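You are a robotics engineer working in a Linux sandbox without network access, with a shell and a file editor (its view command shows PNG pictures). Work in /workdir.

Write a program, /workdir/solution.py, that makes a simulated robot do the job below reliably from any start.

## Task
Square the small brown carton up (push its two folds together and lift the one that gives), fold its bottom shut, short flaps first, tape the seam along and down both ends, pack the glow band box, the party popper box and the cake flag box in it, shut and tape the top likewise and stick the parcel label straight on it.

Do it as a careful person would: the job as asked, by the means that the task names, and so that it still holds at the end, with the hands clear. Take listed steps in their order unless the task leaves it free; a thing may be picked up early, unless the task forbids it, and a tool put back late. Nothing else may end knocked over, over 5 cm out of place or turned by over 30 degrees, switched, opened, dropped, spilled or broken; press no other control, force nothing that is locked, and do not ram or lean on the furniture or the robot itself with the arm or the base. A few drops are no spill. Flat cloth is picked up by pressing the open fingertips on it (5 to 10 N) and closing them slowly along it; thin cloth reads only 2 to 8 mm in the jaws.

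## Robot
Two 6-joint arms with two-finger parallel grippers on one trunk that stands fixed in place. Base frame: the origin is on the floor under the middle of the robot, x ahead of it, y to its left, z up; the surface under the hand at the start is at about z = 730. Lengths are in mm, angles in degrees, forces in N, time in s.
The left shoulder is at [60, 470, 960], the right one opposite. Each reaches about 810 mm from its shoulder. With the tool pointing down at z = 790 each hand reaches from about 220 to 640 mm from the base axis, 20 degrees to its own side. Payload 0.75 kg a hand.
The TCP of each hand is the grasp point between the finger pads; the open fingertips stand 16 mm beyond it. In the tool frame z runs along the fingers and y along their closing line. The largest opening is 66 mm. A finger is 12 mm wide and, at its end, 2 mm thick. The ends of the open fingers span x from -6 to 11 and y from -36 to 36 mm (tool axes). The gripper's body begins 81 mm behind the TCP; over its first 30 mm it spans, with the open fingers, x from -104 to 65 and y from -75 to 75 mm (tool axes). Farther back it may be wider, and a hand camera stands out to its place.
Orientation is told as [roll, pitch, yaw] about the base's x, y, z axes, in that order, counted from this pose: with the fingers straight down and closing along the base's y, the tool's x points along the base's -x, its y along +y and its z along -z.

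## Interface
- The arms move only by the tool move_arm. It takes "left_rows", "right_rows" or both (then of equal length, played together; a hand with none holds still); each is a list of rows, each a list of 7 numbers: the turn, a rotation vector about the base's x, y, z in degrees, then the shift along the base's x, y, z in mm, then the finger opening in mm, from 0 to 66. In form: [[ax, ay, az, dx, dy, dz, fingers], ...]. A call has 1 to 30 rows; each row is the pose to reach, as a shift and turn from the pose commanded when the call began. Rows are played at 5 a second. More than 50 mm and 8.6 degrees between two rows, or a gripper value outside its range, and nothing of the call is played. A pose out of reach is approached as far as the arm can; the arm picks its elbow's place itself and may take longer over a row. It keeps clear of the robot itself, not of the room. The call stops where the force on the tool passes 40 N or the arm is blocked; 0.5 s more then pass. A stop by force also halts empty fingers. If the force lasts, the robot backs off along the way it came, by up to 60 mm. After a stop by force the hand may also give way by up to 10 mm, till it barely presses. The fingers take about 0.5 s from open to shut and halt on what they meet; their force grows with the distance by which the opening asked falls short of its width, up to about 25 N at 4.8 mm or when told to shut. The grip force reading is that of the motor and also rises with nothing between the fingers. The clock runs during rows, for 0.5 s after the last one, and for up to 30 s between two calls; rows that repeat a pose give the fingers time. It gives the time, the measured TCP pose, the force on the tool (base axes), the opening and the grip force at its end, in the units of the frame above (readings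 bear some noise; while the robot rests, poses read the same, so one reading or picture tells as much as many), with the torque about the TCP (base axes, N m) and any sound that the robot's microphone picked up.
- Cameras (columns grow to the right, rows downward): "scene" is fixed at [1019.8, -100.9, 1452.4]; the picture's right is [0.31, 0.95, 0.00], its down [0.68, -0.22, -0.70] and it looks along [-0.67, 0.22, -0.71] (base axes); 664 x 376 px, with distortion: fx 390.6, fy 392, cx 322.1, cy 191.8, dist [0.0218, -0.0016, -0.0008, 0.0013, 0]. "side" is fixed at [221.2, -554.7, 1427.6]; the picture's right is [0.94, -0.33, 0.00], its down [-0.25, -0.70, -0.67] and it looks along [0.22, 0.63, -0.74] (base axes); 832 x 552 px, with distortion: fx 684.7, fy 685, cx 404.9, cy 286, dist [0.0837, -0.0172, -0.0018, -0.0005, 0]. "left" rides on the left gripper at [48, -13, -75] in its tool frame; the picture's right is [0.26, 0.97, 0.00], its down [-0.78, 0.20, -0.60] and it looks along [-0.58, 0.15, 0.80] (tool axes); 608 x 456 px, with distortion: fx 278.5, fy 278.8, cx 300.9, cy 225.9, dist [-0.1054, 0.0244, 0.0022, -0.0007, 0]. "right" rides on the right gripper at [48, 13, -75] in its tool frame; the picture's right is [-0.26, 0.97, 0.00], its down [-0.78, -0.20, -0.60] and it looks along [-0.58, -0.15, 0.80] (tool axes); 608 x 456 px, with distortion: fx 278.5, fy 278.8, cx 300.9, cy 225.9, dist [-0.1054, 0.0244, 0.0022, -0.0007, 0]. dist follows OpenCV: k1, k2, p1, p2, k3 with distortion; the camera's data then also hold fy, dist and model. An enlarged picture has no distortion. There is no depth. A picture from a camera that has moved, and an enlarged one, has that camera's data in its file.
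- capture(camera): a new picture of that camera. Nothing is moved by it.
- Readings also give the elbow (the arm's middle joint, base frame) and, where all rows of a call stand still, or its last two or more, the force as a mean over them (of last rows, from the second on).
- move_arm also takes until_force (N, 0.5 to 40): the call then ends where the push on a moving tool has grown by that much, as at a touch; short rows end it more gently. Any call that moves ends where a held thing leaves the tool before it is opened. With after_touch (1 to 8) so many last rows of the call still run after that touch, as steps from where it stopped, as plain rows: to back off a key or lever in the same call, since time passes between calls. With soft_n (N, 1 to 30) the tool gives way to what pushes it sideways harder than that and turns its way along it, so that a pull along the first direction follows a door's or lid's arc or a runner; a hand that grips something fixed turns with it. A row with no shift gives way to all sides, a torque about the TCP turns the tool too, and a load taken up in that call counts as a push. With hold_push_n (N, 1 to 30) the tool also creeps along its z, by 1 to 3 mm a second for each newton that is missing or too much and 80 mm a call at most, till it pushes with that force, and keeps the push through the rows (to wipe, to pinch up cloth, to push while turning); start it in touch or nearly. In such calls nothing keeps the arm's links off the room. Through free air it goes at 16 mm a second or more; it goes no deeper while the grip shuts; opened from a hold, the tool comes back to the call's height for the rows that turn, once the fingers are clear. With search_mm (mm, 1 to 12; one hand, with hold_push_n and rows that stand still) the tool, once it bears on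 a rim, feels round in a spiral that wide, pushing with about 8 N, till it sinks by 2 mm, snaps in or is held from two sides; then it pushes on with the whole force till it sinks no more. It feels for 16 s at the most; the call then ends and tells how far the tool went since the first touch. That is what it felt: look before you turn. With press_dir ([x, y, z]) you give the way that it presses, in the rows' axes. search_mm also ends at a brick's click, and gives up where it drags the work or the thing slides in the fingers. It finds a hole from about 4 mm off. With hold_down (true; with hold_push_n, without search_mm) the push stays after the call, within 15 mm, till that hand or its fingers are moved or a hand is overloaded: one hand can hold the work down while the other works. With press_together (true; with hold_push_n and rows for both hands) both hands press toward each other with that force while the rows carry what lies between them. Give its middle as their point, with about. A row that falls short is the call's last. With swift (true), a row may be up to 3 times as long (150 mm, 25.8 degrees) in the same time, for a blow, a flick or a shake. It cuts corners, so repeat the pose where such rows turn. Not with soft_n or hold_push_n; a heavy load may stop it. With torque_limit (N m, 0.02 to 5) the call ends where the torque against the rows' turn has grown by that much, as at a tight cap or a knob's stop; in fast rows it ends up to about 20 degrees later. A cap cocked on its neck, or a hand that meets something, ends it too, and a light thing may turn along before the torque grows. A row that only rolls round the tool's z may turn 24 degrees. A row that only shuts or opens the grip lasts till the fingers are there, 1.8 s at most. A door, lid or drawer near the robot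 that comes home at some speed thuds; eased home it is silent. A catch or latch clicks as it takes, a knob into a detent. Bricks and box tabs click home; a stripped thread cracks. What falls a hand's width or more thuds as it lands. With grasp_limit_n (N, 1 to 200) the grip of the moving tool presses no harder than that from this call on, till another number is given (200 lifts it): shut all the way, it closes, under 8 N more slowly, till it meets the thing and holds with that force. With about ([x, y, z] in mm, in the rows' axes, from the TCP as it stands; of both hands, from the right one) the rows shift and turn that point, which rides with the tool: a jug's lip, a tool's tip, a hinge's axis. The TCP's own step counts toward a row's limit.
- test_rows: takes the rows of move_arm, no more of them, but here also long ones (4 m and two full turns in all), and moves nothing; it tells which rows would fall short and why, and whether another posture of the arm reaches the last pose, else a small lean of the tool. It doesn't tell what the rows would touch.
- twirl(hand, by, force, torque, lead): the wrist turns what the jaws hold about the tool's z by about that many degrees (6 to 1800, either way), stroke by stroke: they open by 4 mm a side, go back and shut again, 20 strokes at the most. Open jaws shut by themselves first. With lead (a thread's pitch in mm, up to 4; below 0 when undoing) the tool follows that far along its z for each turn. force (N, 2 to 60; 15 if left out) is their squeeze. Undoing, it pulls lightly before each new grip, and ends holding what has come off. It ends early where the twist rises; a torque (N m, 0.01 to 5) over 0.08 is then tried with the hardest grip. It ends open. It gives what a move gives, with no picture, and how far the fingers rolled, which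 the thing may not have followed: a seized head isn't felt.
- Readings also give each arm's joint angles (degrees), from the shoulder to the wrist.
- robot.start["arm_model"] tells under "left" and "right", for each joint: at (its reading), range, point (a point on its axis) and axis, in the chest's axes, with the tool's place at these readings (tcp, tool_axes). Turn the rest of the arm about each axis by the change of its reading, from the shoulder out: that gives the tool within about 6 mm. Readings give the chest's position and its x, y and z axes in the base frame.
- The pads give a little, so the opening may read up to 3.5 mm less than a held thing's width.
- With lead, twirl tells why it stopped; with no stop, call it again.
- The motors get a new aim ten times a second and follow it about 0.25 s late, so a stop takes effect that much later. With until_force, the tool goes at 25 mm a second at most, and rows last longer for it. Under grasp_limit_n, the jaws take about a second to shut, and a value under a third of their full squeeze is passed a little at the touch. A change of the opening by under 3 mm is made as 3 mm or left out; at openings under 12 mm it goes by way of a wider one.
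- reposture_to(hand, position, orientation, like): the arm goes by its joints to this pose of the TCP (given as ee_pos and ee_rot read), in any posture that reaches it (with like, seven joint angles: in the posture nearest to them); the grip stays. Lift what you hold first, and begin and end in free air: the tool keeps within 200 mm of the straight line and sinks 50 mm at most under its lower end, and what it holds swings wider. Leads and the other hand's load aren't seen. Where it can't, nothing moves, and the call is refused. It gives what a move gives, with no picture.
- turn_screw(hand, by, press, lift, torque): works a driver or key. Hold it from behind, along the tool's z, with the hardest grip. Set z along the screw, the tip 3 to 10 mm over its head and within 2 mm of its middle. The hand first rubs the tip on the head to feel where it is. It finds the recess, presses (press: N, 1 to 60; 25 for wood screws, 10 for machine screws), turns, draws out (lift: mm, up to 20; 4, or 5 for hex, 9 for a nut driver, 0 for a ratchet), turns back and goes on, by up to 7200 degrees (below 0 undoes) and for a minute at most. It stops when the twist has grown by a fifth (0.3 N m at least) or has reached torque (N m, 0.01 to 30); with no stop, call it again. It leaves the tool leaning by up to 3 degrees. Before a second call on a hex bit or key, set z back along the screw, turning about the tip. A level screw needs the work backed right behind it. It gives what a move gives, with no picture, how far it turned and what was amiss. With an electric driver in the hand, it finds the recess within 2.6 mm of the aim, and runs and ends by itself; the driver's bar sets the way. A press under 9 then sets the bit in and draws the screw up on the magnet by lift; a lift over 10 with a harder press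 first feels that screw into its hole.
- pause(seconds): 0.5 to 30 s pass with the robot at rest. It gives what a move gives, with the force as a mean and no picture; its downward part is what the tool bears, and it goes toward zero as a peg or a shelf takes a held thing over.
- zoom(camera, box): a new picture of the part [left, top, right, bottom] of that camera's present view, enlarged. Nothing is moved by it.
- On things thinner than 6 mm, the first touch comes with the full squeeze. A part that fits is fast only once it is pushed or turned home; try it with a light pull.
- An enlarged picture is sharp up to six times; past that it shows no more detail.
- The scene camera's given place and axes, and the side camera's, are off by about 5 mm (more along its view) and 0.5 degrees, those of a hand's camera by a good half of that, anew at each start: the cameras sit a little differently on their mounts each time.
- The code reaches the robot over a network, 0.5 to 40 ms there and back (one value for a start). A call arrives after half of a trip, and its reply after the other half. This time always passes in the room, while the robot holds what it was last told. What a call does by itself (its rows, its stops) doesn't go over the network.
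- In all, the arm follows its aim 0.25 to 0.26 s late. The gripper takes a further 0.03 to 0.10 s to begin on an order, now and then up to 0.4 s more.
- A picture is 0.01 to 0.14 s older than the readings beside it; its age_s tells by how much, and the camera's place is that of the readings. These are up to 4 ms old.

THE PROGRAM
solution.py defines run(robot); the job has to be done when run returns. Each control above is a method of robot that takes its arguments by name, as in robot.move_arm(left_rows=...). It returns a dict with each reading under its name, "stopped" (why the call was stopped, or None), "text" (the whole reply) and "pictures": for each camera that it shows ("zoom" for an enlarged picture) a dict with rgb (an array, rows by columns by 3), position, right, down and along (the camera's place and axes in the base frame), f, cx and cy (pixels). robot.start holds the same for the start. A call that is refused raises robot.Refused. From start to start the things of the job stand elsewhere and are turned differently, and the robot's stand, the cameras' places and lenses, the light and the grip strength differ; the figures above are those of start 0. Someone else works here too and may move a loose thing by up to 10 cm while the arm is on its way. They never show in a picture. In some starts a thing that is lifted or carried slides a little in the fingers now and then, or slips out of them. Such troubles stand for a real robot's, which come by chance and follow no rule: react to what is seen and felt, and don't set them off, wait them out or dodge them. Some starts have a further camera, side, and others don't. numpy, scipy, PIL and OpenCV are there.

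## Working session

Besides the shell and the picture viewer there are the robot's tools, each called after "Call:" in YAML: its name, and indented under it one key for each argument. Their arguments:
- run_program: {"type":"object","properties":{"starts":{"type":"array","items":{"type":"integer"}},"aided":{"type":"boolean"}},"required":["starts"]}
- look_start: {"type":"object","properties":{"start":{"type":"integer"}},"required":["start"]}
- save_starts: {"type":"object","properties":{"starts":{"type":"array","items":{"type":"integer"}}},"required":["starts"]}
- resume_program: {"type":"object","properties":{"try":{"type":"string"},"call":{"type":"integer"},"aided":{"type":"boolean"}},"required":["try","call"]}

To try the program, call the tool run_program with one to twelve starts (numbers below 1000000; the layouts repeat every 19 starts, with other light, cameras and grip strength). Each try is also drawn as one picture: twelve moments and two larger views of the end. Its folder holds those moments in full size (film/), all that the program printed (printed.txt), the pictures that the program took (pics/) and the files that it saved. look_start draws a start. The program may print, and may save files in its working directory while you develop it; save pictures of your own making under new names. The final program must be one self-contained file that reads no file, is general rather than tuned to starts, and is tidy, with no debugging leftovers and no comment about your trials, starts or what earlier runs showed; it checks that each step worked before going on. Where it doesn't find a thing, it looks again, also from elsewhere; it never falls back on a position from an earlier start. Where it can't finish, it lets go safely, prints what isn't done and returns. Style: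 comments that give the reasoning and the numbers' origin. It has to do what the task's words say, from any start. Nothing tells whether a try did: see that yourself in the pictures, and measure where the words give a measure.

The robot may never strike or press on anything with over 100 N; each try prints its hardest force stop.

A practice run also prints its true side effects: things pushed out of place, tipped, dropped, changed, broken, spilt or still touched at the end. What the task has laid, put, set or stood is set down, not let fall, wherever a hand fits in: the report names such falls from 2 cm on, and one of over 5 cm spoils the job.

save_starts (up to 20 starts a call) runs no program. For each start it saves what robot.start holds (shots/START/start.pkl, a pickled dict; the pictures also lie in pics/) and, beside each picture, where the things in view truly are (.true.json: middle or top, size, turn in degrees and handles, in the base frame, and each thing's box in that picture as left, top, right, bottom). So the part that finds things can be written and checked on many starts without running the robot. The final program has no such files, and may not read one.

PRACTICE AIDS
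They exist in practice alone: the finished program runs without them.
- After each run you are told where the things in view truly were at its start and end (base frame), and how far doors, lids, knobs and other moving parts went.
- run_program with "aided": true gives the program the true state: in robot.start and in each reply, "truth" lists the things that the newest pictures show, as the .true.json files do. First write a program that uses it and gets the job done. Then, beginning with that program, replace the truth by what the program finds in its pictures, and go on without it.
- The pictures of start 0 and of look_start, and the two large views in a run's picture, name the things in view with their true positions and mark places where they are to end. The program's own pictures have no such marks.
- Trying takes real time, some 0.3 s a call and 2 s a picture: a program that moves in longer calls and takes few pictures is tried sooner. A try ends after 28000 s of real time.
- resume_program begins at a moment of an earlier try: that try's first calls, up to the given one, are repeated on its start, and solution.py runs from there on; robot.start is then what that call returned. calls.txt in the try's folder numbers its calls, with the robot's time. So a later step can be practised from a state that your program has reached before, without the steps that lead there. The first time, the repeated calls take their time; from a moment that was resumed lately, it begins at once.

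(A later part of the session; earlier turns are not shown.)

View /workdir/w/m1.png

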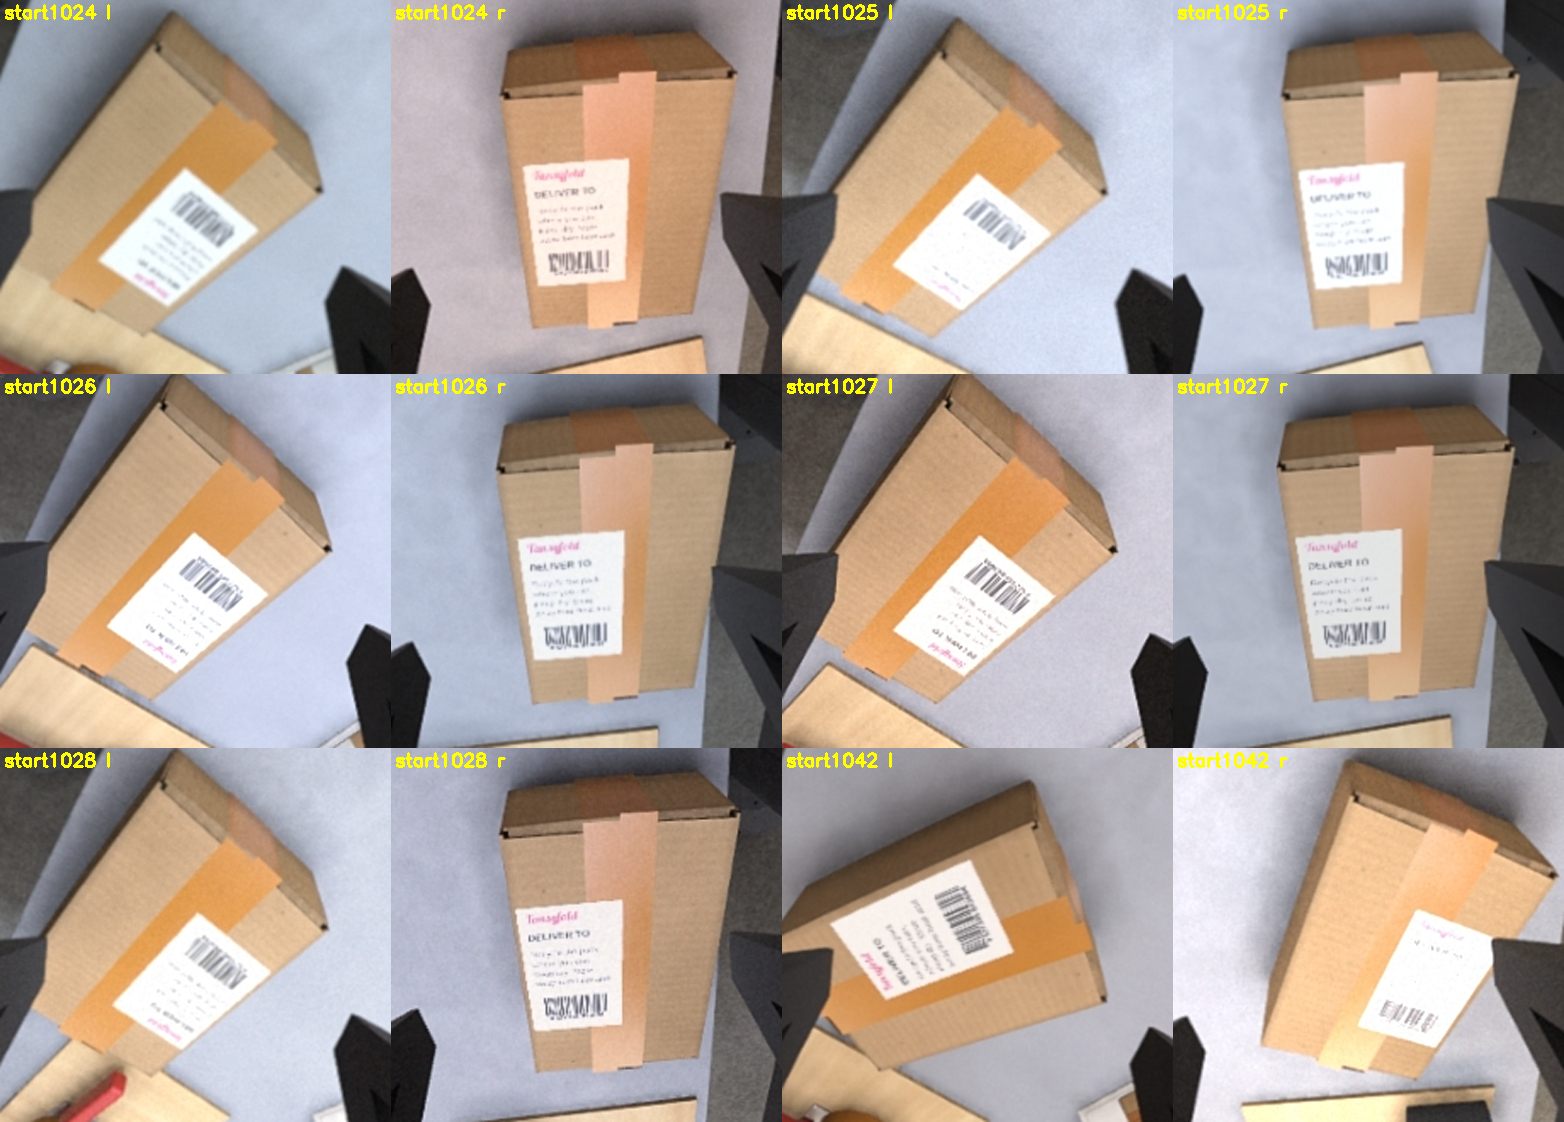

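```bash
cd /workdir && cmp solution.py w/bak/solution_121.py && echo same && wc solution.py
```

```text
same
  2473  17741 129802 solution.py
```

Call:
run_program:
  starts: [1029,1030,1031,1032,1034,1036]

```text
start 1029: the program ran to its end; ended at 1283 s after 667 calls; force stops 0; side effects: none; picture: runs/122_start1029/film.png
truly, at the start (base frame, mm): small brown carton middle [395.0, 62.0, 732.0], turned -80.0 degrees; glow band box middle [325.0, -264.0, 757.0], turned 6.0 degrees; small brown carton inside top [351.0, 55.0, 808.0], turned -80.0 degrees; party popper box middle [394.0, 352.0, 760.0], turned -99.0 degrees; cake flag box middle [310.0, 365.0, 755.0], turned -99.0 degrees; parcel label middle [507.0, 335.0, 814.0], turned -99.0 degrees; small brown carton back bottom flap middle [332.0, -100.0, 741.0], turned to 0.0 degrees (shut 90.0, open 0.0); small brown carton back wall middle [419.0, -86.0, 741.0], turned to 178.0 degrees (shut 90.0, open 0.0); small brown carton right bottom flap middle [342.0, -134.0, 734.0], turned to -0.0 degrees (shut 90.0, open 0.0); label feeder middle [533.0, 331.0, 776.0], turned -99.0 degrees; small brown carton front bottom flap middle [307.0, 48.0, 732.0], turned to 0.0 degrees (shut 90.0, open 0.0); small brown carton left bottom flap middle [305.0, 83.0, 738.0], turned to 0.0 degrees (shut 90.0, open 0.0); small brown carton left wall middle [389.0, 97.0, 738.0], turned to 2.0 degrees (shut 90.0, open 0.0); small brown carton back top flap middle [507.0, -71.0, 741.0], turned to 0.0 degrees (shut 90.0, open 0.0); order board middle [433.0, 346.0, 734.0], turned -99.0 degrees; small brown carton front top flap middle [482.0, 77.0, 732.0], turned to 0.0 degrees (shut 90.0, open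 0.0)
truly, at the end (base frame, mm): small brown carton middle [429.0, -5.0, 782.0], turned -97.0 degrees; glow band box middle [307.0, 9.0, 755.0], turned -98.0 degrees; small brown carton inside top [353.0, 4.0, 738.0], turned -97.0 degrees; party popper box middle [372.0, -54.0, 758.0], turned 84.0 degrees; cake flag box middle [381.0, 59.0, 753.0], turned 83.0 degrees; parcel label middle [383.0, -4.0, 835.0], turned 173.0 degrees; small brown carton left top flap middle [363.0, 74.0, 829.0], turned to 90.0 degrees (shut 90.0, open 0.0); small brown carton right top flap middle [343.0, -72.0, 829.0], turned to 90.0 degrees (shut 90.0, open 0.0); small brown carton back top flap middle [314.0, 2.0, 833.0], turned to 90.3 degrees (shut 90.0, open 0.0); small brown carton front top flap middle [391.0, 0.0, 833.0], turned to 90.3 degrees (shut 90.0, open 0.0); small brown carton right wall middle [340.0, -110.0, 782.0], turned to 87.5 degrees (shut 90.0, open 0.0); small brown carton left wall middle [365.0, 112.0, 782.0], turned to 87.5 degrees (shut 90.0, open 0.0); small brown carton back wall middle [276.0, 7.0, 782.0], turned to 92.5 degrees (shut 90.0, open 0.0); small brown carton left bottom flap middle [363.0, 74.0, 735.0], turned to 89.7 degrees (shut 90.0, open 0.0); small brown carton back bottom flap middle [314.0, 2.0, 732.0], turned to 90.0 degrees (shut 90.0, open 0.0); small brown carton front bottom flap middle [391.0, 0.0, 732.0], turned to 90.0 degrees (shut 90.0, open 0.0)
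truly, parts that move: small brown carton back bottom flap turns from 90 (shut) to 0 (open) degrees: 0 at the start, 0 to 90.3 on the way, 90 at the end; small brown carton back wall turns from 90 (shut) to 0 (open) degrees: 178 at the start, 45 to 178 on the way, 92.5 at the end; small brown carton right bottom flap turns from 90 (shut) to 0 (open) degrees: -0 at the start, -0 to 125.3 on the way, 89.7 at the end; small brown carton front bottom flap turns from 90 (shut) to 0 (open) degrees: 0 at the start, 0 to 90.3 on the way, 90 at the end; small brown carton left bottom flap turns from 90 (shut) to 0 (open) degrees: 0 at the start, 0 to 129.3 on the way, 89.7 at the end; small brown carton left wall turns from 90 (shut) to 0 (open) degrees: 2 at the start, 2 to 135 on the way, 87.5 at the end; small brown carton back top flap turns from 90 (shut) to 0 (open) degrees: 0 at the start, -23.5 to 90.3 on the way, 90.3 at the end; small brown carton front top flap turns from 90 (shut) to 0 (open) degrees: 0 at the start, -22.9 to 90.3 on the way, 90.3 at the end
The parcel is packed, taped and labelled.

start 1030: the program ran to its end; ended at 1226 s after 646 calls; force stops 0; side effects: none; picture: runs/122_start1030/film.png
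truly, at the start (base frame, mm): small brown carton middle [342.0, 74.0, 732.0], turned -99.0 degrees; glow band box middle [302.0, -245.0, 757.0], turned -2.0 degrees; small brown carton inside top [298.0, 81.0, 808.0], turned -99.0 degrees; party popper box middle [323.0, 374.0, 760.0], turned -105.0 degrees; cake flag box middle [241.0, 397.0, 755.0], turned -105.0 degrees; parcel label middle [434.0, 344.0, 814.0], turned -105.0 degrees; small brown carton back wall middle [317.0, -74.0, 741.0], turned to 178.0 degrees (shut 90.0, open 0.0); small brown carton back bottom flap middle [230.0, -60.0, 741.0], turned to 0.0 degrees (shut 90.0, open 0.0); small brown carton front bottom flap middle [254.0, 88.0, 732.0], turned to 0.0 degrees (shut 90.0, open 0.0); small brown carton left wall middle [348.0, 108.0, 738.0], turned to 2.0 degrees (shut 90.0, open 0.0); small brown carton left bottom flap middle [264.0, 122.0, 738.0], turned to 0.0 degrees (shut 90.0, open 0.0); small brown carton back top flap middle [405.0, -89.0, 741.0], turned to 0.0 degrees (shut 90.0, open 0.0); small brown carton front top flap middle [430.0, 59.0, 732.0], turned to 0.0 degrees (shut 90.0, open 0.0); small brown carton left top flap middle [431.0, 95.0, 738.0], turned to 0.0 degrees (shut 90.0, open 0.0); label feeder middle [459.0, 337.0, 776.0], turned -105.0 degrees; order board middle [361.0, 364.0, 734.0], turned -105.0 degrees
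truly, at the end (base frame, mm): small brown carton middle [429.0, -3.0, 782.0], turned -98.0 degrees; glow band box middle [303.0, 13.0, 755.0], turned -96.0 degrees; small brown carton inside top [353.0, 8.0, 738.0], turned -98.0 degrees; party popper box middle [369.0, -51.0, 758.0], turned 81.0 degrees; cake flag box middle [381.0, 61.0, 753.0], turned 81.0 degrees; parcel label middle [387.0, -1.0, 835.0], turned 173.0 degrees; small brown carton left top flap middle [364.0, 77.0, 829.0], turned to 90.0 degrees (shut 90.0, open 0.0); small brown carton right top flap middle [340.0, -68.0, 829.0], turned to 90.0 degrees (shut 90.0, open 0.0); small brown carton back top flap middle [314.0, 7.0, 833.0], turned to 90.3 degrees (shut 90.0, open 0.0); small brown carton front top flap middle [391.0, 2.0, 833.0], turned to 90.3 degrees (shut 90.0, open 0.0); small brown carton left wall middle [368.0, 115.0, 782.0], turned to 87.4 degrees (shut 90.0, open 0.0); small brown carton right wall middle [336.0, -106.0, 782.0], turned to 87.4 degrees (shut 90.0, open 0.0); small brown carton back wall middle [276.0, 12.0, 782.0], turned to 92.6 degrees (shut 90.0, open 0.0); small brown carton left bottom flap middle [364.0, 77.0, 735.0], turned to 89.7 degrees (shut 90.0, open 0.0); small brown carton back bottom flap middle [314.0, 7.0, 732.0], turned to 90.0 degrees (shut 90.0, open 0.0); label feeder middle [459.0, 337.0, 776.0], turned -105.0 degrees
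truly, parts that move: small brown carton back wall turns from 90 (shut) to 0 (open) degrees: 178 at the start, 45 to 178 on the way, 92.6 at the end; small brown carton back bottom flap turns from 90 (shut) to 0 (open) degrees: 0 at the start, -0.4 to 90.3 on the way, 90 at the end; small brown carton front bottom flap turns from 90 (shut) to 0 (open) degrees: 0 at the start, -0.4 to 90.3 on the way, 90 at the end; small brown carton left wall turns from 90 (shut) to 0 (open) degrees: 2 at the start, 2 to 135 on the way, 87.4 at the end; small brown carton left bottom flap turns from 90 (shut) to 0 (open) degrees: 0 at the start, 0 to 126 on the way, 89.7 at the end; small brown carton back top flap turns from 90 (shut) to 0 (open) degrees: 0 at the start, -23.2 to 90.3 on the way, 90.3 at the end; small brown carton front top flap turns from 90 (shut) to 0 (open) degrees: 0 at the start, -22.2 to 90.3 on the way, 90.3 at the end; small brown carton left top flap turns from 90 (shut) to 0 (open) degrees: 0 at the start, -0.2 to 119.1 on the way, 90 at the end
The parcel is packed, taped and labelled.

start 1031: the program ran to its end; ended at 1252 s after 661 calls; force stops 0; side effects: none; picture: runs/122_start1031/film.png
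truly, at the start (base frame, mm): small brown carton middle [317.0, 84.0, 732.0], turned -75.0 degrees; glow band box middle [329.0, -228.0, 757.0], turned 1.0 degrees; small brown carton inside top [274.0, 73.0, 808.0], turned -75.0 degrees; party popper box middle [448.0, 334.0, 760.0], turned 88.0 degrees; cake flag box middle [533.0, 331.0, 755.0], turned 88.0 degrees; parcel label middle [333.0, 337.0, 814.0], turned 88.0 degrees; label feeder middle [307.0, 338.0, 776.0], turned 88.0 degrees; order board middle [408.0, 335.0, 734.0], turned 88.0 degrees; small brown carton back bottom flap middle [269.0, -84.0, 741.0], turned to 0.0 degrees (shut 90.0, open 0.0); small brown carton back wall middle [355.0, -61.0, 741.0], turned to 178.0 degrees (shut 90.0, open 0.0); small brown carton front bottom flap middle [231.0, 61.0, 732.0], turned to 0.0 degrees (shut 90.0, open 0.0); small brown carton left bottom flap middle [226.0, 96.0, 738.0], turned to 0.0 degrees (shut 90.0, open 0.0); small brown carton left wall middle [308.0, 118.0, 738.0], turned to 2.0 degrees (shut 90.0, open 0.0); small brown carton back top flap middle [441.0, -38.0, 741.0], turned to 0.0 degrees (shut 90.0, open 0.0); yellow birthday t-shirt middle [350.0, 619.0, 758.0], its own corners (two of the hem, then the upper outer ends) [[287.0, 637.0, 732.0], [316.0, 550.0, 732.0], [346.0, 523.0, 731.0], [306.0, 701.0, 731.0]], the middle of its top edge [450.0, 598.0, 732.0], 20% lying open; small brown carton front top flap middle [403.0, 107.0, 732.0], turned to 0.0 degrees (shut 90.0, open 0.0)
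truly, at the end (base frame, mm): small brown carton middle [447.0, -54.0, 782.0], turned -120.0 degrees; glow band box middle [338.0, 5.0, 755.0], turned -120.0 degrees; party popper box middle [375.0, -77.0, 758.0], turned -119.0 degrees; cake flag box middle [426.0, 21.0, 753.0], turned -119.0 degrees; parcel label middle [351.0, -1.0, 835.0], turned 150.0 degrees; small brown carton right top flap middle [340.0, -82.0, 829.0], turned to 90.0 degrees (shut 90.0, open 0.0); small brown carton left top flap middle [416.0, 45.0, 829.0], turned to 90.0 degrees (shut 90.0, open 0.0); small brown carton front top flap middle [413.0, -35.0, 833.0], turned to 90.3 degrees (shut 90.0, open 0.0); small brown carton back top flap middle [343.0, -2.0, 833.0], turned to 90.3 degrees (shut 90.0, open 0.0); small brown carton right wall middle [323.0, -116.0, 782.0], turned to 87.5 degrees (shut 90.0, open 0.0); small brown carton left wall middle [434.0, 79.0, 782.0], turned to 87.5 degrees (shut 90.0, open 0.0); small brown carton back wall middle [310.0, 17.0, 782.0], turned to 92.5 degrees (shut 90.0, open 0.0); red tape gun middle [395.0, -349.0, 768.0], turned 1.0 degrees; label feeder middle [308.0, 338.0, 776.0], turned 88.0 degrees; small brown carton left bottom flap middle [416.0, 45.0, 735.0], turned to 89.7 degrees (shut 90.0, open 0.0); small brown carton front bottom flap middle [413.0, -35.0, 732.0], turned to 90.0 degrees (shut 90.0, open 0.0)
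truly, parts that move: small brown carton back bottom flap turns from 90 (shut) to 0 (open) degrees: 0 at the start, 0 to 90.3 on the way, 90 at the end; small brown carton back wall turns from 90 (shut) to 0 (open) degrees: 178 at the start, 45 to 178 on the way, 92.5 at the end; small brown carton front bottom flap turns from 90 (shut) to 0 (open) degrees: 0 at the start, 0 to 90.3 on the way, 90 at the end; small brown carton left bottom flap turns from 90 (shut) to 0 (open) degrees: 0 at the start, 0 to 129.8 on the way, 89.7 at the end; small brown carton left wall turns from 90 (shut) to 0 (open) degrees: 2 at the start, 2 to 135 on the way, 87.5 at the end; small brown carton back top flap turns from 90 (shut) to 0 (open) degrees: 0 at the start, -23.6 to 90.3 on the way, 90.3 at the end; small brown carton front top flap turns from 90 (shut) to 0 (open) degrees: 0 at the start, -22.9 to 90.3 on the way, 90.3 at the end; small brown carton left top flap turns from 90 (shut) to 0 (open) degrees: 0 at the start, -1.3 to 119.7 on the way, 90 at the end
The parcel is packed, taped and labelled.

start 1032: the program ran to its end; ended at 1199 s after 639 calls; force stops 0; side effects: none; picture: runs/122_start1032/film.png
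truly, at the start (base frame, mm): small brown carton middle [344.0, 94.0, 732.0], turned -84.0 degrees; glow band box middle [448.0, -300.0, 757.0], turned -82.0 degrees; small brown carton inside top [300.0, 89.0, 808.0], turned -84.0 degrees; party popper box middle [474.0, 324.0, 760.0], turned 90.0 degrees; cake flag box middle [559.0, 324.0, 755.0], turned 90.0 degrees; parcel label middle [359.0, 324.0, 814.0], turned 90.0 degrees; small brown carton back wall middle [361.0, -55.0, 741.0], turned to 178.0 degrees (shut 90.0, open 0.0); small brown carton back bottom flap middle [273.0, -65.0, 741.0], turned to 0.0 degrees (shut 90.0, open 0.0); small brown carton back top flap middle [449.0, -45.0, 741.0], turned to 0.0 degrees (shut 90.0, open 0.0); small brown carton front bottom flap middle [256.0, 84.0, 732.0], turned to 0.0 degrees (shut 90.0, open 0.0); small brown carton left wall middle [340.0, 129.0, 738.0], turned to 2.0 degrees (shut 90.0, open 0.0); small brown carton front top flap middle [432.0, 104.0, 732.0], turned to 0.0 degrees (shut 90.0, open 0.0); small brown carton left bottom flap middle [256.0, 120.0, 738.0], turned to 0.0 degrees (shut 90.0, open 0.0); label feeder middle [333.0, 324.0, 776.0], turned 90.0 degrees; small brown carton left top flap middle [425.0, 138.0, 738.0], turned to 0.0 degrees (shut 90.0, open 0.0); order board middle [434.0, 324.0, 734.0], turned 90.0 degrees
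truly, at the end (base frame, mm): small brown carton middle [447.0, -58.0, 782.0], turned -121.0 degrees; glow band box middle [338.0, 10.0, 755.0], turned 61.0 degrees; small brown carton inside top [381.0, -18.0, 738.0], turned -121.0 degrees; party popper box middle [373.0, -79.0, 758.0], turned -120.0 degrees; cake flag box middle [428.0, 21.0, 753.0], turned -121.0 degrees; parcel label middle [355.0, -2.0, 835.0], turned 149.0 degrees; small brown carton right top flap middle [342.0, -82.0, 829.0], turned to 90.0 degrees (shut 90.0, open 0.0); small brown carton left top flap middle [419.0, 44.0, 829.0], turned to 90.0 degrees (shut 90.0, open 0.0); small brown carton back top flap middle [346.0, 0.0, 833.0], turned to 90.3 degrees (shut 90.0, open 0.0); small brown carton front top flap middle [414.0, -38.0, 833.0], turned to 90.3 degrees (shut 90.0, open 0.0); small brown carton right wall middle [323.0, -115.0, 782.0], turned to 89.0 degrees (shut 90.0, open 0.0); small brown carton back wall middle [314.0, 19.0, 782.0], turned to 91.0 degrees (shut 90.0, open 0.0); small brown carton left wall middle [438.0, 77.0, 782.0], turned to 89.0 degrees (shut 90.0, open 0.0); label feeder middle [334.0, 324.0, 776.0], turned 90.0 degrees; small brown carton left bottom flap middle [419.0, 44.0, 735.0], turned to 89.7 degrees (shut 90.0, open 0.0); small brown carton back bottom flap middle [346.0, 0.0, 732.0], turned to 90.0 degrees (shut 90.0, open 0.0)
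truly, parts that move: small brown carton back wall turns from 90 (shut) to 0 (open) degrees: 178 at the start, 45.1 to 178 on the way, 91 at the end; small brown carton back bottom flap turns from 90 (shut) to 0 (open) degrees: 0 at the start, 0 to 90.3 on the way, 90 at the end; small brown carton back top flap turns from 90 (shut) to 0 (open) degrees: 0 at the start, -22.6 to 90.3 on the way, 90.3 at the end; small brown carton front bottom flap turns from 90 (shut) to 0 (open) degrees: 0 at the start, 0 to 90.3 on the way, 90 at the end; small brown carton left wall turns from 90 (shut) to 0 (open) degrees: 2 at the start, 2 to 134.9 on the way, 89 at the end; small brown carton front top flap turns from 90 (shut) to 0 (open) degrees: 0 at the start, -22.9 to 90.3 on the way, 90.3 at the end; small brown carton left bottom flap turns from 90 (shut) to 0 (open) degrees: 0 at the start, 0 to 126.8 on the way, 89.7 at the end; small brown carton left top flap turns from 90 (shut) to 0 (open) degrees: 0 at the start, -1 to 118.3 on the way, 90 at the end
The parcel is packed, taped and labelled.

start 1034: the program ran to its end; ended at 1346 s after 751 calls; force stops 1, the hardest at 40 N; side effects: none; picture: runs/122_start1034/film.png
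truly, at the start (base frame, mm): small brown carton middle [380.0, 105.0, 732.0], turned -90.0 degrees; glow band box middle [516.0, -326.0, 757.0], turned -103.0 degrees; small brown carton inside top [335.0, 105.0, 808.0], turned -90.0 degrees; party popper box middle [360.0, 335.0, 760.0], turned -90.0 degrees; cake flag box middle [275.0, 335.0, 755.0], turned -90.0 degrees; parcel label middle [475.0, 335.0, 814.0], turned -90.0 degrees; label feeder middle [501.0, 335.0, 776.0], turned -90.0 degrees; order board middle [400.0, 335.0, 734.0], turned -90.0 degrees; small brown carton back bottom flap middle [291.0, -45.0, 741.0], turned to 0.0 degrees (shut 90.0, open 0.0); small brown carton back wall middle [380.0, -45.0, 741.0], turned to 178.0 degrees (shut 90.0, open 0.0); small brown carton front bottom flap middle [291.0, 105.0, 732.0], turned to 0.0 degrees (shut 90.0, open 0.0); small brown carton left bottom flap middle [295.0, 140.0, 738.0], turned to 0.0 degrees (shut 90.0, open 0.0); small brown carton back top flap middle [469.0, -45.0, 741.0], turned to 0.0 degrees (shut 90.0, open 0.0); small brown carton left wall middle [380.0, 140.0, 738.0], turned to 2.0 degrees (shut 90.0, open 0.0); yellow birthday t-shirt middle [350.0, 619.0, 758.0], its own corners (two of the hem, then the upper outer ends) [[287.0, 637.0, 732.0], [316.0, 550.0, 732.0], [346.0, 523.0, 731.0], [306.0, 701.0, 731.0]], the middle of its top edge [450.0, 598.0, 732.0], 20% lying open; small brown carton left top flap middle [465.0, 140.0, 738.0], turned to 0.0 degrees (shut 90.0, open 0.0)
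truly, at the end (base frame, mm): small brown carton middle [424.0, 2.0, 782.0], turned -95.0 degrees; glow band box middle [301.0, 9.0, 755.0], turned 88.0 degrees; small brown carton inside top [347.0, 9.0, 738.0], turned -95.0 degrees; party popper box middle [367.0, -48.0, 758.0], turned 87.0 degrees; cake flag box middle [372.0, 65.0, 753.0], turned 86.0 degrees; parcel label middle [382.0, 2.0, 835.0], turned 175.0 degrees; small brown carton left top flap middle [355.0, 79.0, 829.0], turned to 90.0 degrees (shut 90.0, open 0.0); small brown carton right top flap middle [339.0, -67.0, 829.0], turned to 90.0 degrees (shut 90.0, open 0.0); small brown carton back top flap middle [308.0, 6.0, 833.0], turned to 90.3 degrees (shut 90.0, open 0.0); small brown carton front top flap middle [386.0, 6.0, 833.0], turned to 90.3 degrees (shut 90.0, open 0.0); small brown carton right wall middle [337.0, -105.0, 782.0], turned to 87.5 degrees (shut 90.0, open 0.0); small brown carton left wall middle [357.0, 117.0, 782.0], turned to 87.5 degrees (shut 90.0, open 0.0); small brown carton back wall middle [270.0, 10.0, 782.0], turned to 92.5 degrees (shut 90.0, open 0.0); small brown carton left bottom flap middle [355.0, 79.0, 735.0], turned to 89.7 degrees (shut 90.0, open 0.0); small brown carton back bottom flap middle [308.0, 6.0, 732.0], turned to 90.0 degrees (shut 90.0, open 0.0); small brown carton front bottom flap middle [386.0, 6.0, 732.0], turned to 90.0 degrees (shut 90.0, open 0.0)
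truly, parts that move: small brown carton back bottom flap turns from 90 (shut) to 0 (open) degrees: 0 at the start, -4.9 to 90.3 on the way, 90 at the end; small brown carton back wall turns from 90 (shut) to 0 (open) degrees: 178 at the start, 45.8 to 178 on the way, 92.5 at the end; small brown carton front bottom flap turns from 90 (shut) to 0 (open) degrees: 0 at the start, -0.1 to 90.3 on the way, 90 at the end; small brown carton left bottom flap turns from 90 (shut) to 0 (open) degrees: 0 at the start, 0 to 126.6 on the way, 89.7 at the end; small brown carton back top flap turns from 90 (shut) to 0 (open) degrees: 0 at the start, -21.4 to 90.3 on the way, 90.3 at the end; small brown carton left wall turns from 90 (shut) to 0 (open) degrees: 2 at the start, 2 to 134.2 on the way, 87.5 at the end; small brown carton left top flap turns from 90 (shut) to 0 (open) degrees: 0 at the start, -0.7 to 118.4 on the way, 90 at the end; small brown carton front top flap turns from 90 (shut) to 0 (open) degrees: 0 at the start, -22.2 to 90.3 on the way, 90.3 at the end
Trouble with squaring the carton: stopped in row 10 (left hand): the force on the tool passed its limit at 40 N (the readings are from after the stop); the commanded pose is now the measured one
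The parcel is packed, taped and labelled.

start 1036: the program ran to its end; ended at 1236 s after 640 calls; force stops 0; side effects: none; picture: runs/122_start1036/film.png
truly, at the start (base frame, mm): small brown carton middle [347.0, 59.0, 732.0], turned -102.0 degrees; glow band box middle [312.0, -261.0, 757.0], turned -11.0 degrees; small brown carton inside top [303.0, 68.0, 808.0], turned -102.0 degrees; party popper box middle [320.0, 323.0, 760.0], turned -86.0 degrees; cake flag box middle [236.0, 317.0, 755.0], turned -86.0 degrees; parcel label middle [435.0, 331.0, 814.0], turned -86.0 degrees; label feeder middle [461.0, 332.0, 776.0], turned -86.0 degrees; small brown carton left wall middle [354.0, 94.0, 738.0], turned to 2.0 degrees (shut 90.0, open 0.0); small brown carton back wall middle [317.0, -88.0, 741.0], turned to 178.0 degrees (shut 90.0, open 0.0); small brown carton front top flap middle [434.0, 41.0, 732.0], turned to 0.0 degrees (shut 90.0, open 0.0); small brown carton left top flap middle [437.0, 77.0, 738.0], turned to 0.0 degrees (shut 90.0, open 0.0); small brown carton back top flap middle [404.0, -106.0, 741.0], turned to 0.0 degrees (shut 90.0, open 0.0); small brown carton front bottom flap middle [260.0, 77.0, 732.0], turned to 0.0 degrees (shut 90.0, open 0.0); small brown carton left bottom flap middle [271.0, 111.0, 738.0], turned to 0.0 degrees (shut 90.0, open 0.0); order board middle [360.0, 326.0, 734.0], turned -86.0 degrees; small brown carton back bottom flap middle [230.0, -70.0, 741.0], turned to 0.0 degrees (shut 90.0, open 0.0)
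truly, at the end (base frame, mm): small brown carton middle [439.0, 15.0, 782.0], turned -88.0 degrees; glow band box middle [319.0, 10.0, 755.0], turned -93.0 degrees; small brown carton inside top [362.0, 13.0, 738.0], turned -88.0 degrees; party popper box middle [389.0, -40.0, 758.0], turned 92.0 degrees; cake flag box middle [377.0, 72.0, 753.0], turned 94.0 degrees; parcel label middle [396.0, 9.0, 835.0], turned -178.0 degrees; small brown carton left top flap middle [360.0, 84.0, 829.0], turned to 90.0 degrees (shut 90.0, open 0.0); small brown carton right top flap middle [363.0, -63.0, 829.0], turned to 90.0 degrees (shut 90.0, open 0.0); small brown carton back top flap middle [323.0, 7.0, 833.0], turned to 90.3 degrees (shut 90.0, open 0.0); small brown carton front top flap middle [400.0, 14.0, 833.0], turned to 90.3 degrees (shut 90.0, open 0.0); small brown carton left wall middle [358.0, 122.0, 782.0], turned to 88.3 degrees (shut 90.0, open 0.0); small brown carton right wall middle [365.0, -101.0, 782.0], turned to 88.3 degrees (shut 90.0, open 0.0); small brown carton back wall middle [285.0, 6.0, 782.0], turned to 91.7 degrees (shut 90.0, open 0.0); small brown carton left bottom flap middle [360.0, 84.0, 735.0], turned to 89.7 degrees (shut 90.0, open 0.0); small brown carton back bottom flap middle [323.0, 7.0, 732.0], turned to 90.0 degrees (shut 90.0, open 0.0); small brown carton front bottom flap middle [400.0, 14.0, 732.0], turned to 90.0 degrees (shut 90.0, open 0.0)
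truly, parts that move: small brown carton left wall turns from 90 (shut) to 0 (open) degrees: 2 at the start, 2 to 134.9 on the way, 88.3 at the end; small brown carton back wall turns from 90 (shut) to 0 (open) degrees: 178 at the start, 45.1 to 178 on the way, 91.7 at the end; small brown carton front top flap turns from 90 (shut) to 0 (open) degrees: 0 at the start, -22.9 to 90.3 on the way, 90.3 at the end; small brown carton left top flap turns from 90 (shut) to 0 (open) degrees: 0 at the start, 0 to 121.5 on the way, 90 at the end; small brown carton back top flap turns from 90 (shut) to 0 (open) degrees: 0 at the start, -22.3 to 90.3 on the way, 90.3 at the end; small brown carton front bottom flap turns from 90 (shut) to 0 (open) degrees: 0 at the start, 0 to 90.3 on the way, 90 at the end; small brown carton left bottom flap turns from 90 (shut) to 0 (open) degrees: 0 at the start, 0 to 131.9 on the way, 89.7 at the end; small brown carton back bottom flap turns from 90 (shut) to 0 (open) degrees: 0 at the start, 0 to 90.3 on the way, 90 at the end
The parcel is packed, taped and labelled.
```

```bash
cd /workdir && python3 w/t43.py '122_*' && cat w/t43.py && ls runs/122_start1034 && grep -n -i "stop" runs/122_start1034/calls.txt | head -20
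```

```text
"""final pictures of plain runs"""
exec(open('/workdir/w/vz.py').read())
import json
def pic(p):
    j=json.load(open(p[:-4]+'.json')); j=j.get('camera',j) if isinstance(j.get('camera'),dict) else j
    j['rgb']=cv2.imread(p)[...,::-1].copy(); return j
ims=[]
for d in sorted(sum((glob.glob(f'/workdir/runs/{a}') for a in sys.argv[1:]),[])):
    ps=sorted(glob.glob(d+'/pics/*.png'),key=lambda p:int(os.path.basename(p).split('_')[0]))[-2:]
    for p in ps:
        im=cv2.imread(p)[...,::-1].copy(); x0=305+(-8 if 'left' in p else 8)
        im=cv2.resize(im[30:250,x0-115:x0+115],None,fx=1.7,fy=1.7,interpolation=cv2.INTER_CUBIC)
        cv2.putText(im,os.path.basename(d)[4:]+' '+p.split('_')[-1][0],(4,18),0,.6,(255,255,0),2); ims.append(im)
show(ims,4)
calls.txt
film
film.png
pics
printed.txt
solution.py
```

View /workdir/w/m1.png

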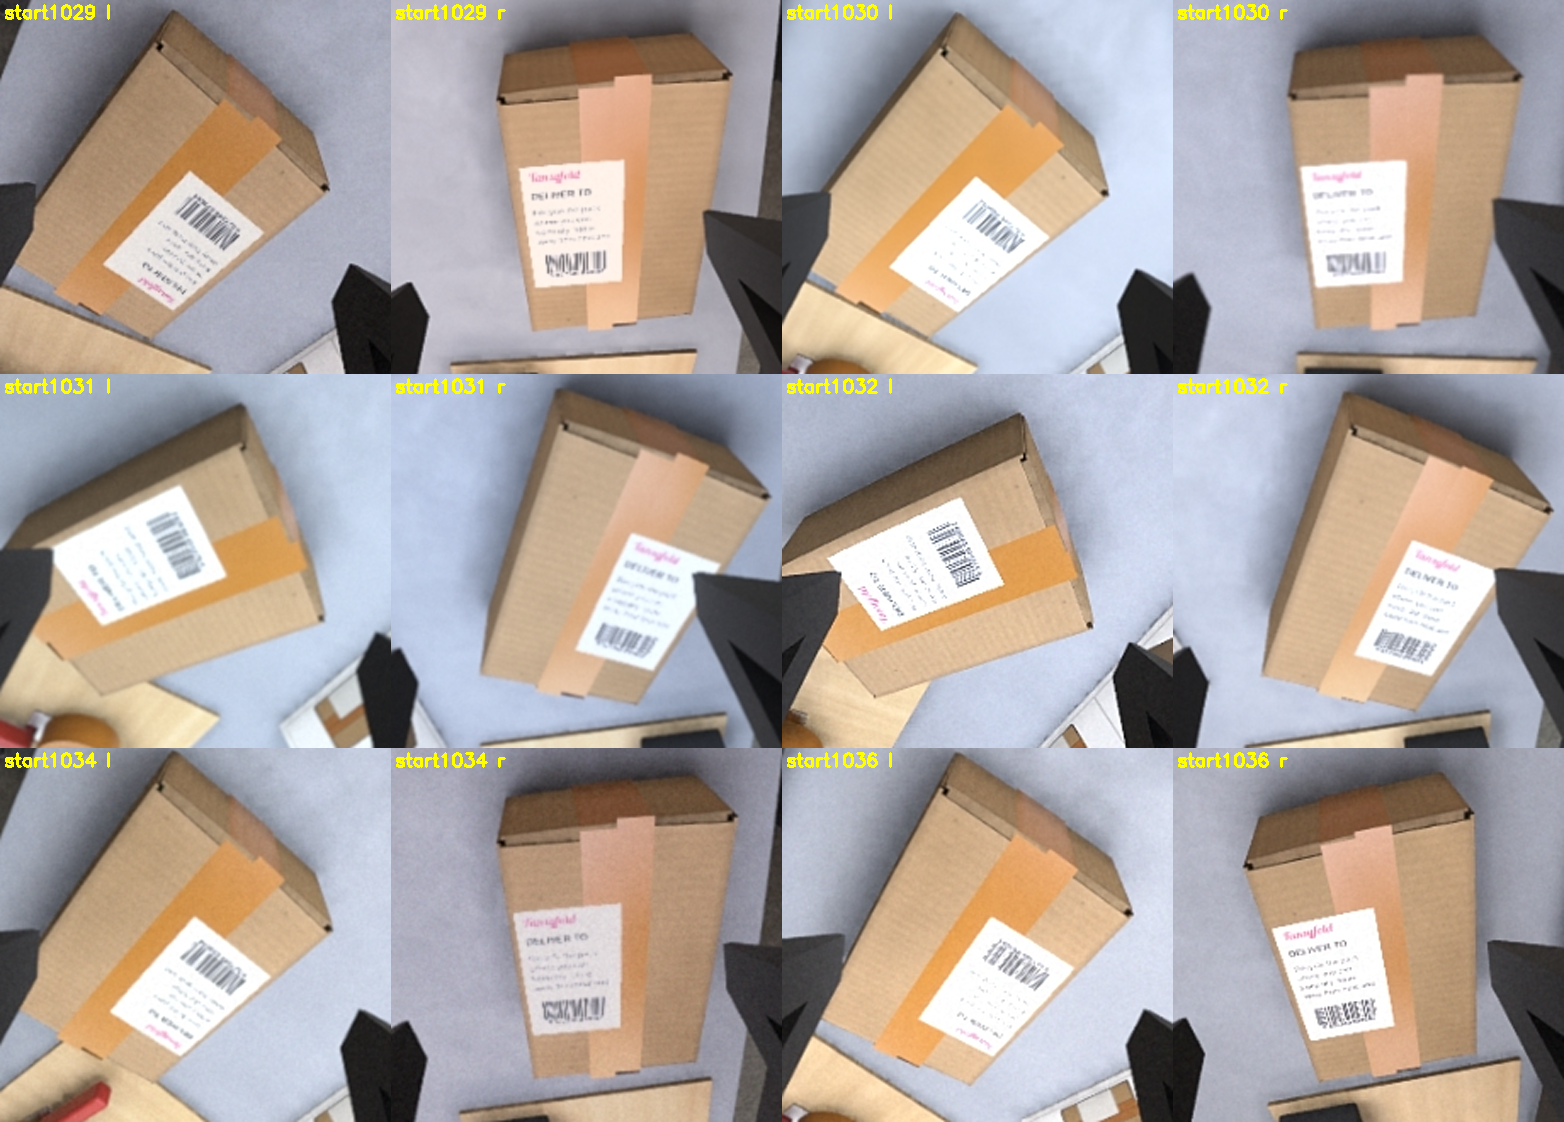

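```bash
cd /workdir && for d in runs/121_* runs/122_*; do echo "== $d $(cmp -s $d/solution.py solution.py && echo same-file)"; cat $d/printed.txt; done; echo; grep -n -E "open\(|pickle|truth|imwrite|np\.load|np\.save" solution.py | head; grep -n -i -E "trial|start [0-9]|run [0-9]|debug|todo" solution.py | head; grep -n -E "^(import|from) " solution.py; sed -n 1,40p solution.py
```

```text
== runs/121_start1024 same-file
The parcel is packed, taped and labelled.
== runs/121_start1025 same-file
The parcel is packed, taped and labelled.
== runs/121_start1026 same-file
The parcel is packed, taped and labelled.
== runs/121_start1027 same-file
Trouble with squaring the carton: stopped in row 6 (left hand): the force on the tool passed its limit at 44 N (the readings are from after the stop); the commanded pose is now the measured one
The parcel is packed, taped and labelled.
== runs/121_start1028 same-file
The parcel is packed, taped and labelled.
== runs/121_start1042 same-file
The parcel is packed, taped and labelled.
== runs/122_start1029 same-file
The parcel is packed, taped and labelled.
== runs/122_start1030 same-file
The parcel is packed, taped and labelled.
== runs/122_start1031 same-file
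The parcel is packed, taped and labelled.
== runs/122_start1032 same-file
The parcel is packed, taped and labelled.
== runs/122_start1034 same-file
Trouble with squaring the carton: stopped in row 10 (left hand): the force on the tool passed its limit at 40 N (the readings are from after the stop); the commanded pose is now the measured one
The parcel is packed, taped and labelled.
== runs/122_start1036 same-file
The parcel is packed, taped and labelled.

1730:            self.push_open(self.best_squaring([self.carton]), height)
1761:    def push_open(self, plan, height):
1539:    by that angle. hold is where they bear on the end walls. The hands start 45 degrees back, to share out the quarter
11:import contextlib
12:import copy
13:import functools
14:import itertools
15:import re
17:import cv2
18:import numpy as np
19:from scipy import sparse
20:from scipy.sparse.csgraph import connected_components
21:from scipy.spatial.distance import cdist
22:from scipy.spatial.transform import Rotation
"""Make up a carton, pack three boxes in it, tape it shut and label it.

The readings lie degrees off and the joints are soft, so the arms first calibrate themselves on pictures of the room.
From then on things are found by fitting their edges in the hand cameras' pictures, and forces are made by commanding
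the joints beyond a contact. Each step ends with a look at its result and is tried again if that is not as it should be.

The file goes from the bottom up: geometry, the arms, shapes and ways between them, the cameras, finding things, looking
and, at its end, the job (Packer.steps). Units are mm, degrees and N in the base frame. The robot's figures come from
its description and its arm model. The sizes of things are their measured ones; where they lie is always found by sight.
"""
import contextlib
import copy
import functools
import itertools
import re

import cv2
import numpy as np
from scipy import sparse
from scipy.sparse.csgraph import connected_components
from scipy.spatial.distance import cdist
from scipy.spatial.transform import Rotation

HANDS = ('left', 'right')
# The sign of y on a hand's own side.
SIDE = {'left': 1, 'right': -1}
OTHER = {'left': 'right', 'right': 'left'}
X, Y, Z = np.eye(3)
# The tool's axes with the fingers straight down, and the height of the table, both as the task gives them.
DOWN = np.diag([-1., 1, -1])
TABLE = 730.


class Trouble(Exception):
    """A step did not work."""


class Stopped(Trouble):
    """The robot ended a move early."""
```

View /workdir/runs/122_start1034/film.png

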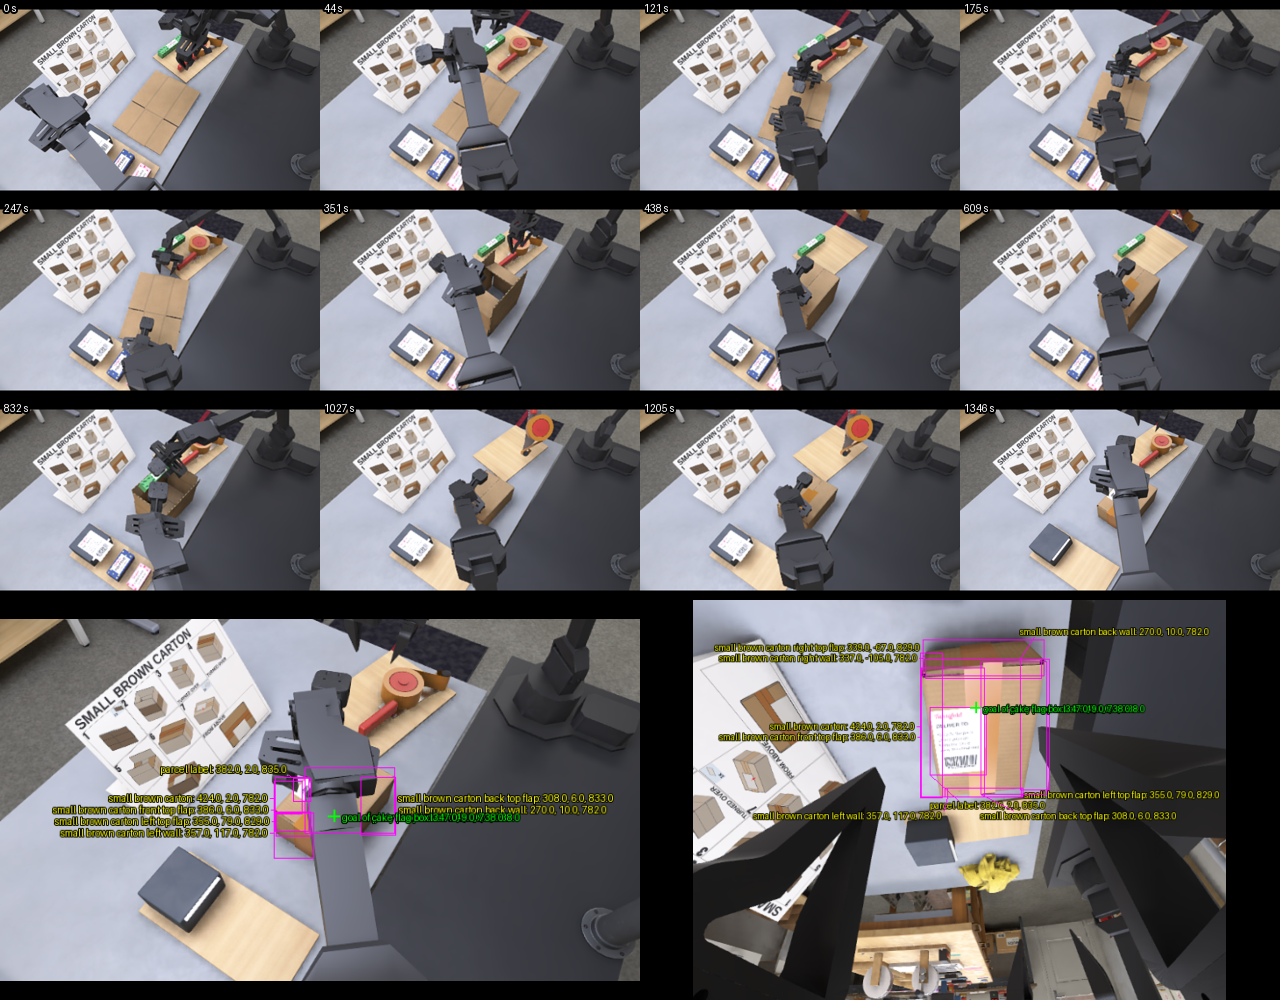

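```bash
cd /workdir && for d in $(ls -d runs/*/ | sort -V); do if [ -f $d/solution.py ] && ! grep -q "truth" $d/solution.py; then echo "$d | calls $(wc -l < $d/calls.txt 2>/dev/null) | $(tr '\n' '~' < $d/printed.txt 2>/dev/null | cut -c1-260)"; fi; done
```

```text
runs/090_start23/ | calls 22 | 
runs/099_start42/ | calls 662 | The parcel is packed, taped and labelled.~
runs/099_start43/ | calls 640 | The parcel is packed, taped and labelled.~
runs/099_start44/ | calls 632 | The parcel is packed, taped and labelled.~
runs/099_start45/ | calls 640 | The parcel is packed, taped and labelled.~
runs/099_start46/ | calls 726 | The parcel is packed, taped and labelled.~
runs/099_start48/ | calls 660 | The parcel is packed, taped and labelled.~
runs/099_start49/ | calls 658 | The parcel is packed, taped and labelled.~
runs/099_start50/ | calls 662 | The parcel is packed, taped and labelled.~
runs/103_start1000/ | calls 648 | The parcel is packed, taped and labelled.~
runs/103_start1001/ | calls 648 | The parcel is packed, taped and labelled.~
runs/103_start1002/ | calls 654 | The parcel is packed, taped and labelled.~
runs/103_start1003/ | calls 675 | Trouble with squaring the carton: stopped in row 2 (left hand): the force on the tool passed its limit at 40 N (the readings are from after the stop); the commanded pose is now the measured one~The parcel is packed, taped and labelled.~
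runs/103_start1004/ | calls 677 | The parcel is packed, taped and labelled.~
runs/103_start1005/ | calls 651 | The parcel is packed, taped and labelled.~
runs/103_start1006/ | calls 636 | The parcel is packed, taped and labelled.~
runs/104_start1007/ | calls 665 | The parcel is packed, taped and labelled.~
runs/104_start1008/ | calls 627 | The parcel is packed, taped and labelled.~
runs/104_start1009/ | calls 627 | The parcel is packed, taped and labelled.~
runs/104_start1010/ | calls 797 | Trouble with taping the rest of the bottom: the tape has not stuck all the way~Trouble with taping the rest of the bottom: the tape has not stuck all the way~The parcel is packed, taped and labelled.~
runs/104_start1011/ | calls 661 | The parcel is packed, taped and labelled.~
runs/104_start1012/ | calls 658 | The parcel is packed, taped and labelled.~
runs/115_start1013/ | calls 673 | The parcel is packed, taped and labelled.~
runs/115_start1014/ | calls 647 | The parcel is packed, taped and labelled.~
runs/115_start1015/ | calls 674 | The parcel is packed, taped and labelled.~
runs/115_start1016/ | calls 166 | Trouble with standing it bottom up: right hand out of reach, approached as far as the arm can: row 2 (row 2: the arm would meet the robot's body; short by 20.0 mm and 0.0 degrees)~Trouble with standing it bottom up: right hand out of reach, approached as far a
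runs/115_start1017/ | calls 642 | The parcel is packed, taped and labelled.~
runs/115_start1018/ | calls 639 | The parcel is packed, taped and labelled.~
runs/120_start1019/ | calls 654 | The parcel is packed, taped and labelled.~
runs/120_start1020/ | calls 674 | The parcel is packed, taped and labelled.~
runs/120_start1021/ | calls 664 | The parcel is packed, taped and labelled.~
runs/120_start1022/ | calls 641 | The parcel is packed, taped and labelled.~
runs/120_start1023/ | calls 790 | Trouble with packing the glow band box: the glow band box is not where it was~Trouble with taping the rest of the top: stopped in row 3 (right hand): the force on the tool passed its limit at 40 N (the readings are from after the stop); the commanded pose is n
runs/120_start1035/ | calls 675 | The parcel is packed, taped and labelled.~
runs/121_start1024/ | calls 635 | The parcel is packed, taped and labelled.~
runs/121_start1025/ | calls 688 | The parcel is packed, taped and labelled.~
runs/121_start1026/ | calls 634 | The parcel is packed, taped and labelled.~
runs/121_start1027/ | calls 695 | Trouble with squaring the carton: stopped in row 6 (left hand): the force on the tool passed its limit at 44 N (the readings are from after the stop); the commanded pose is now the measured one~The parcel is packed, taped and labelled.~
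runs/121_start1028/ | calls 642 | The parcel is packed, taped and labelled.~
runs/121_start1042/ | calls 659 | The parcel is packed, taped and labelled.~
runs/122_start1029/ | calls 667 | The parcel is packed, taped and labelled.~
runs/122_start1030/ | calls 646 | The parcel is packed, taped and labelled.~
runs/122_start1031/ | calls 661 | The parcel is packed, taped and labelled.~
runs/122_start1032/ | calls 639 | The parcel is packed, taped and labelled.~
runs/122_start1034/ | calls 751 | Trouble with squaring the carton: stopped in row 10 (left hand): the force on the tool passed its limit at 40 N (the readings are from after the stop); the commanded pose is now the measured one~The parcel is packed, taped and labelled.~
runs/122_start1036/ | calls 640 | The parcel is packed, taped and labelled.~
```

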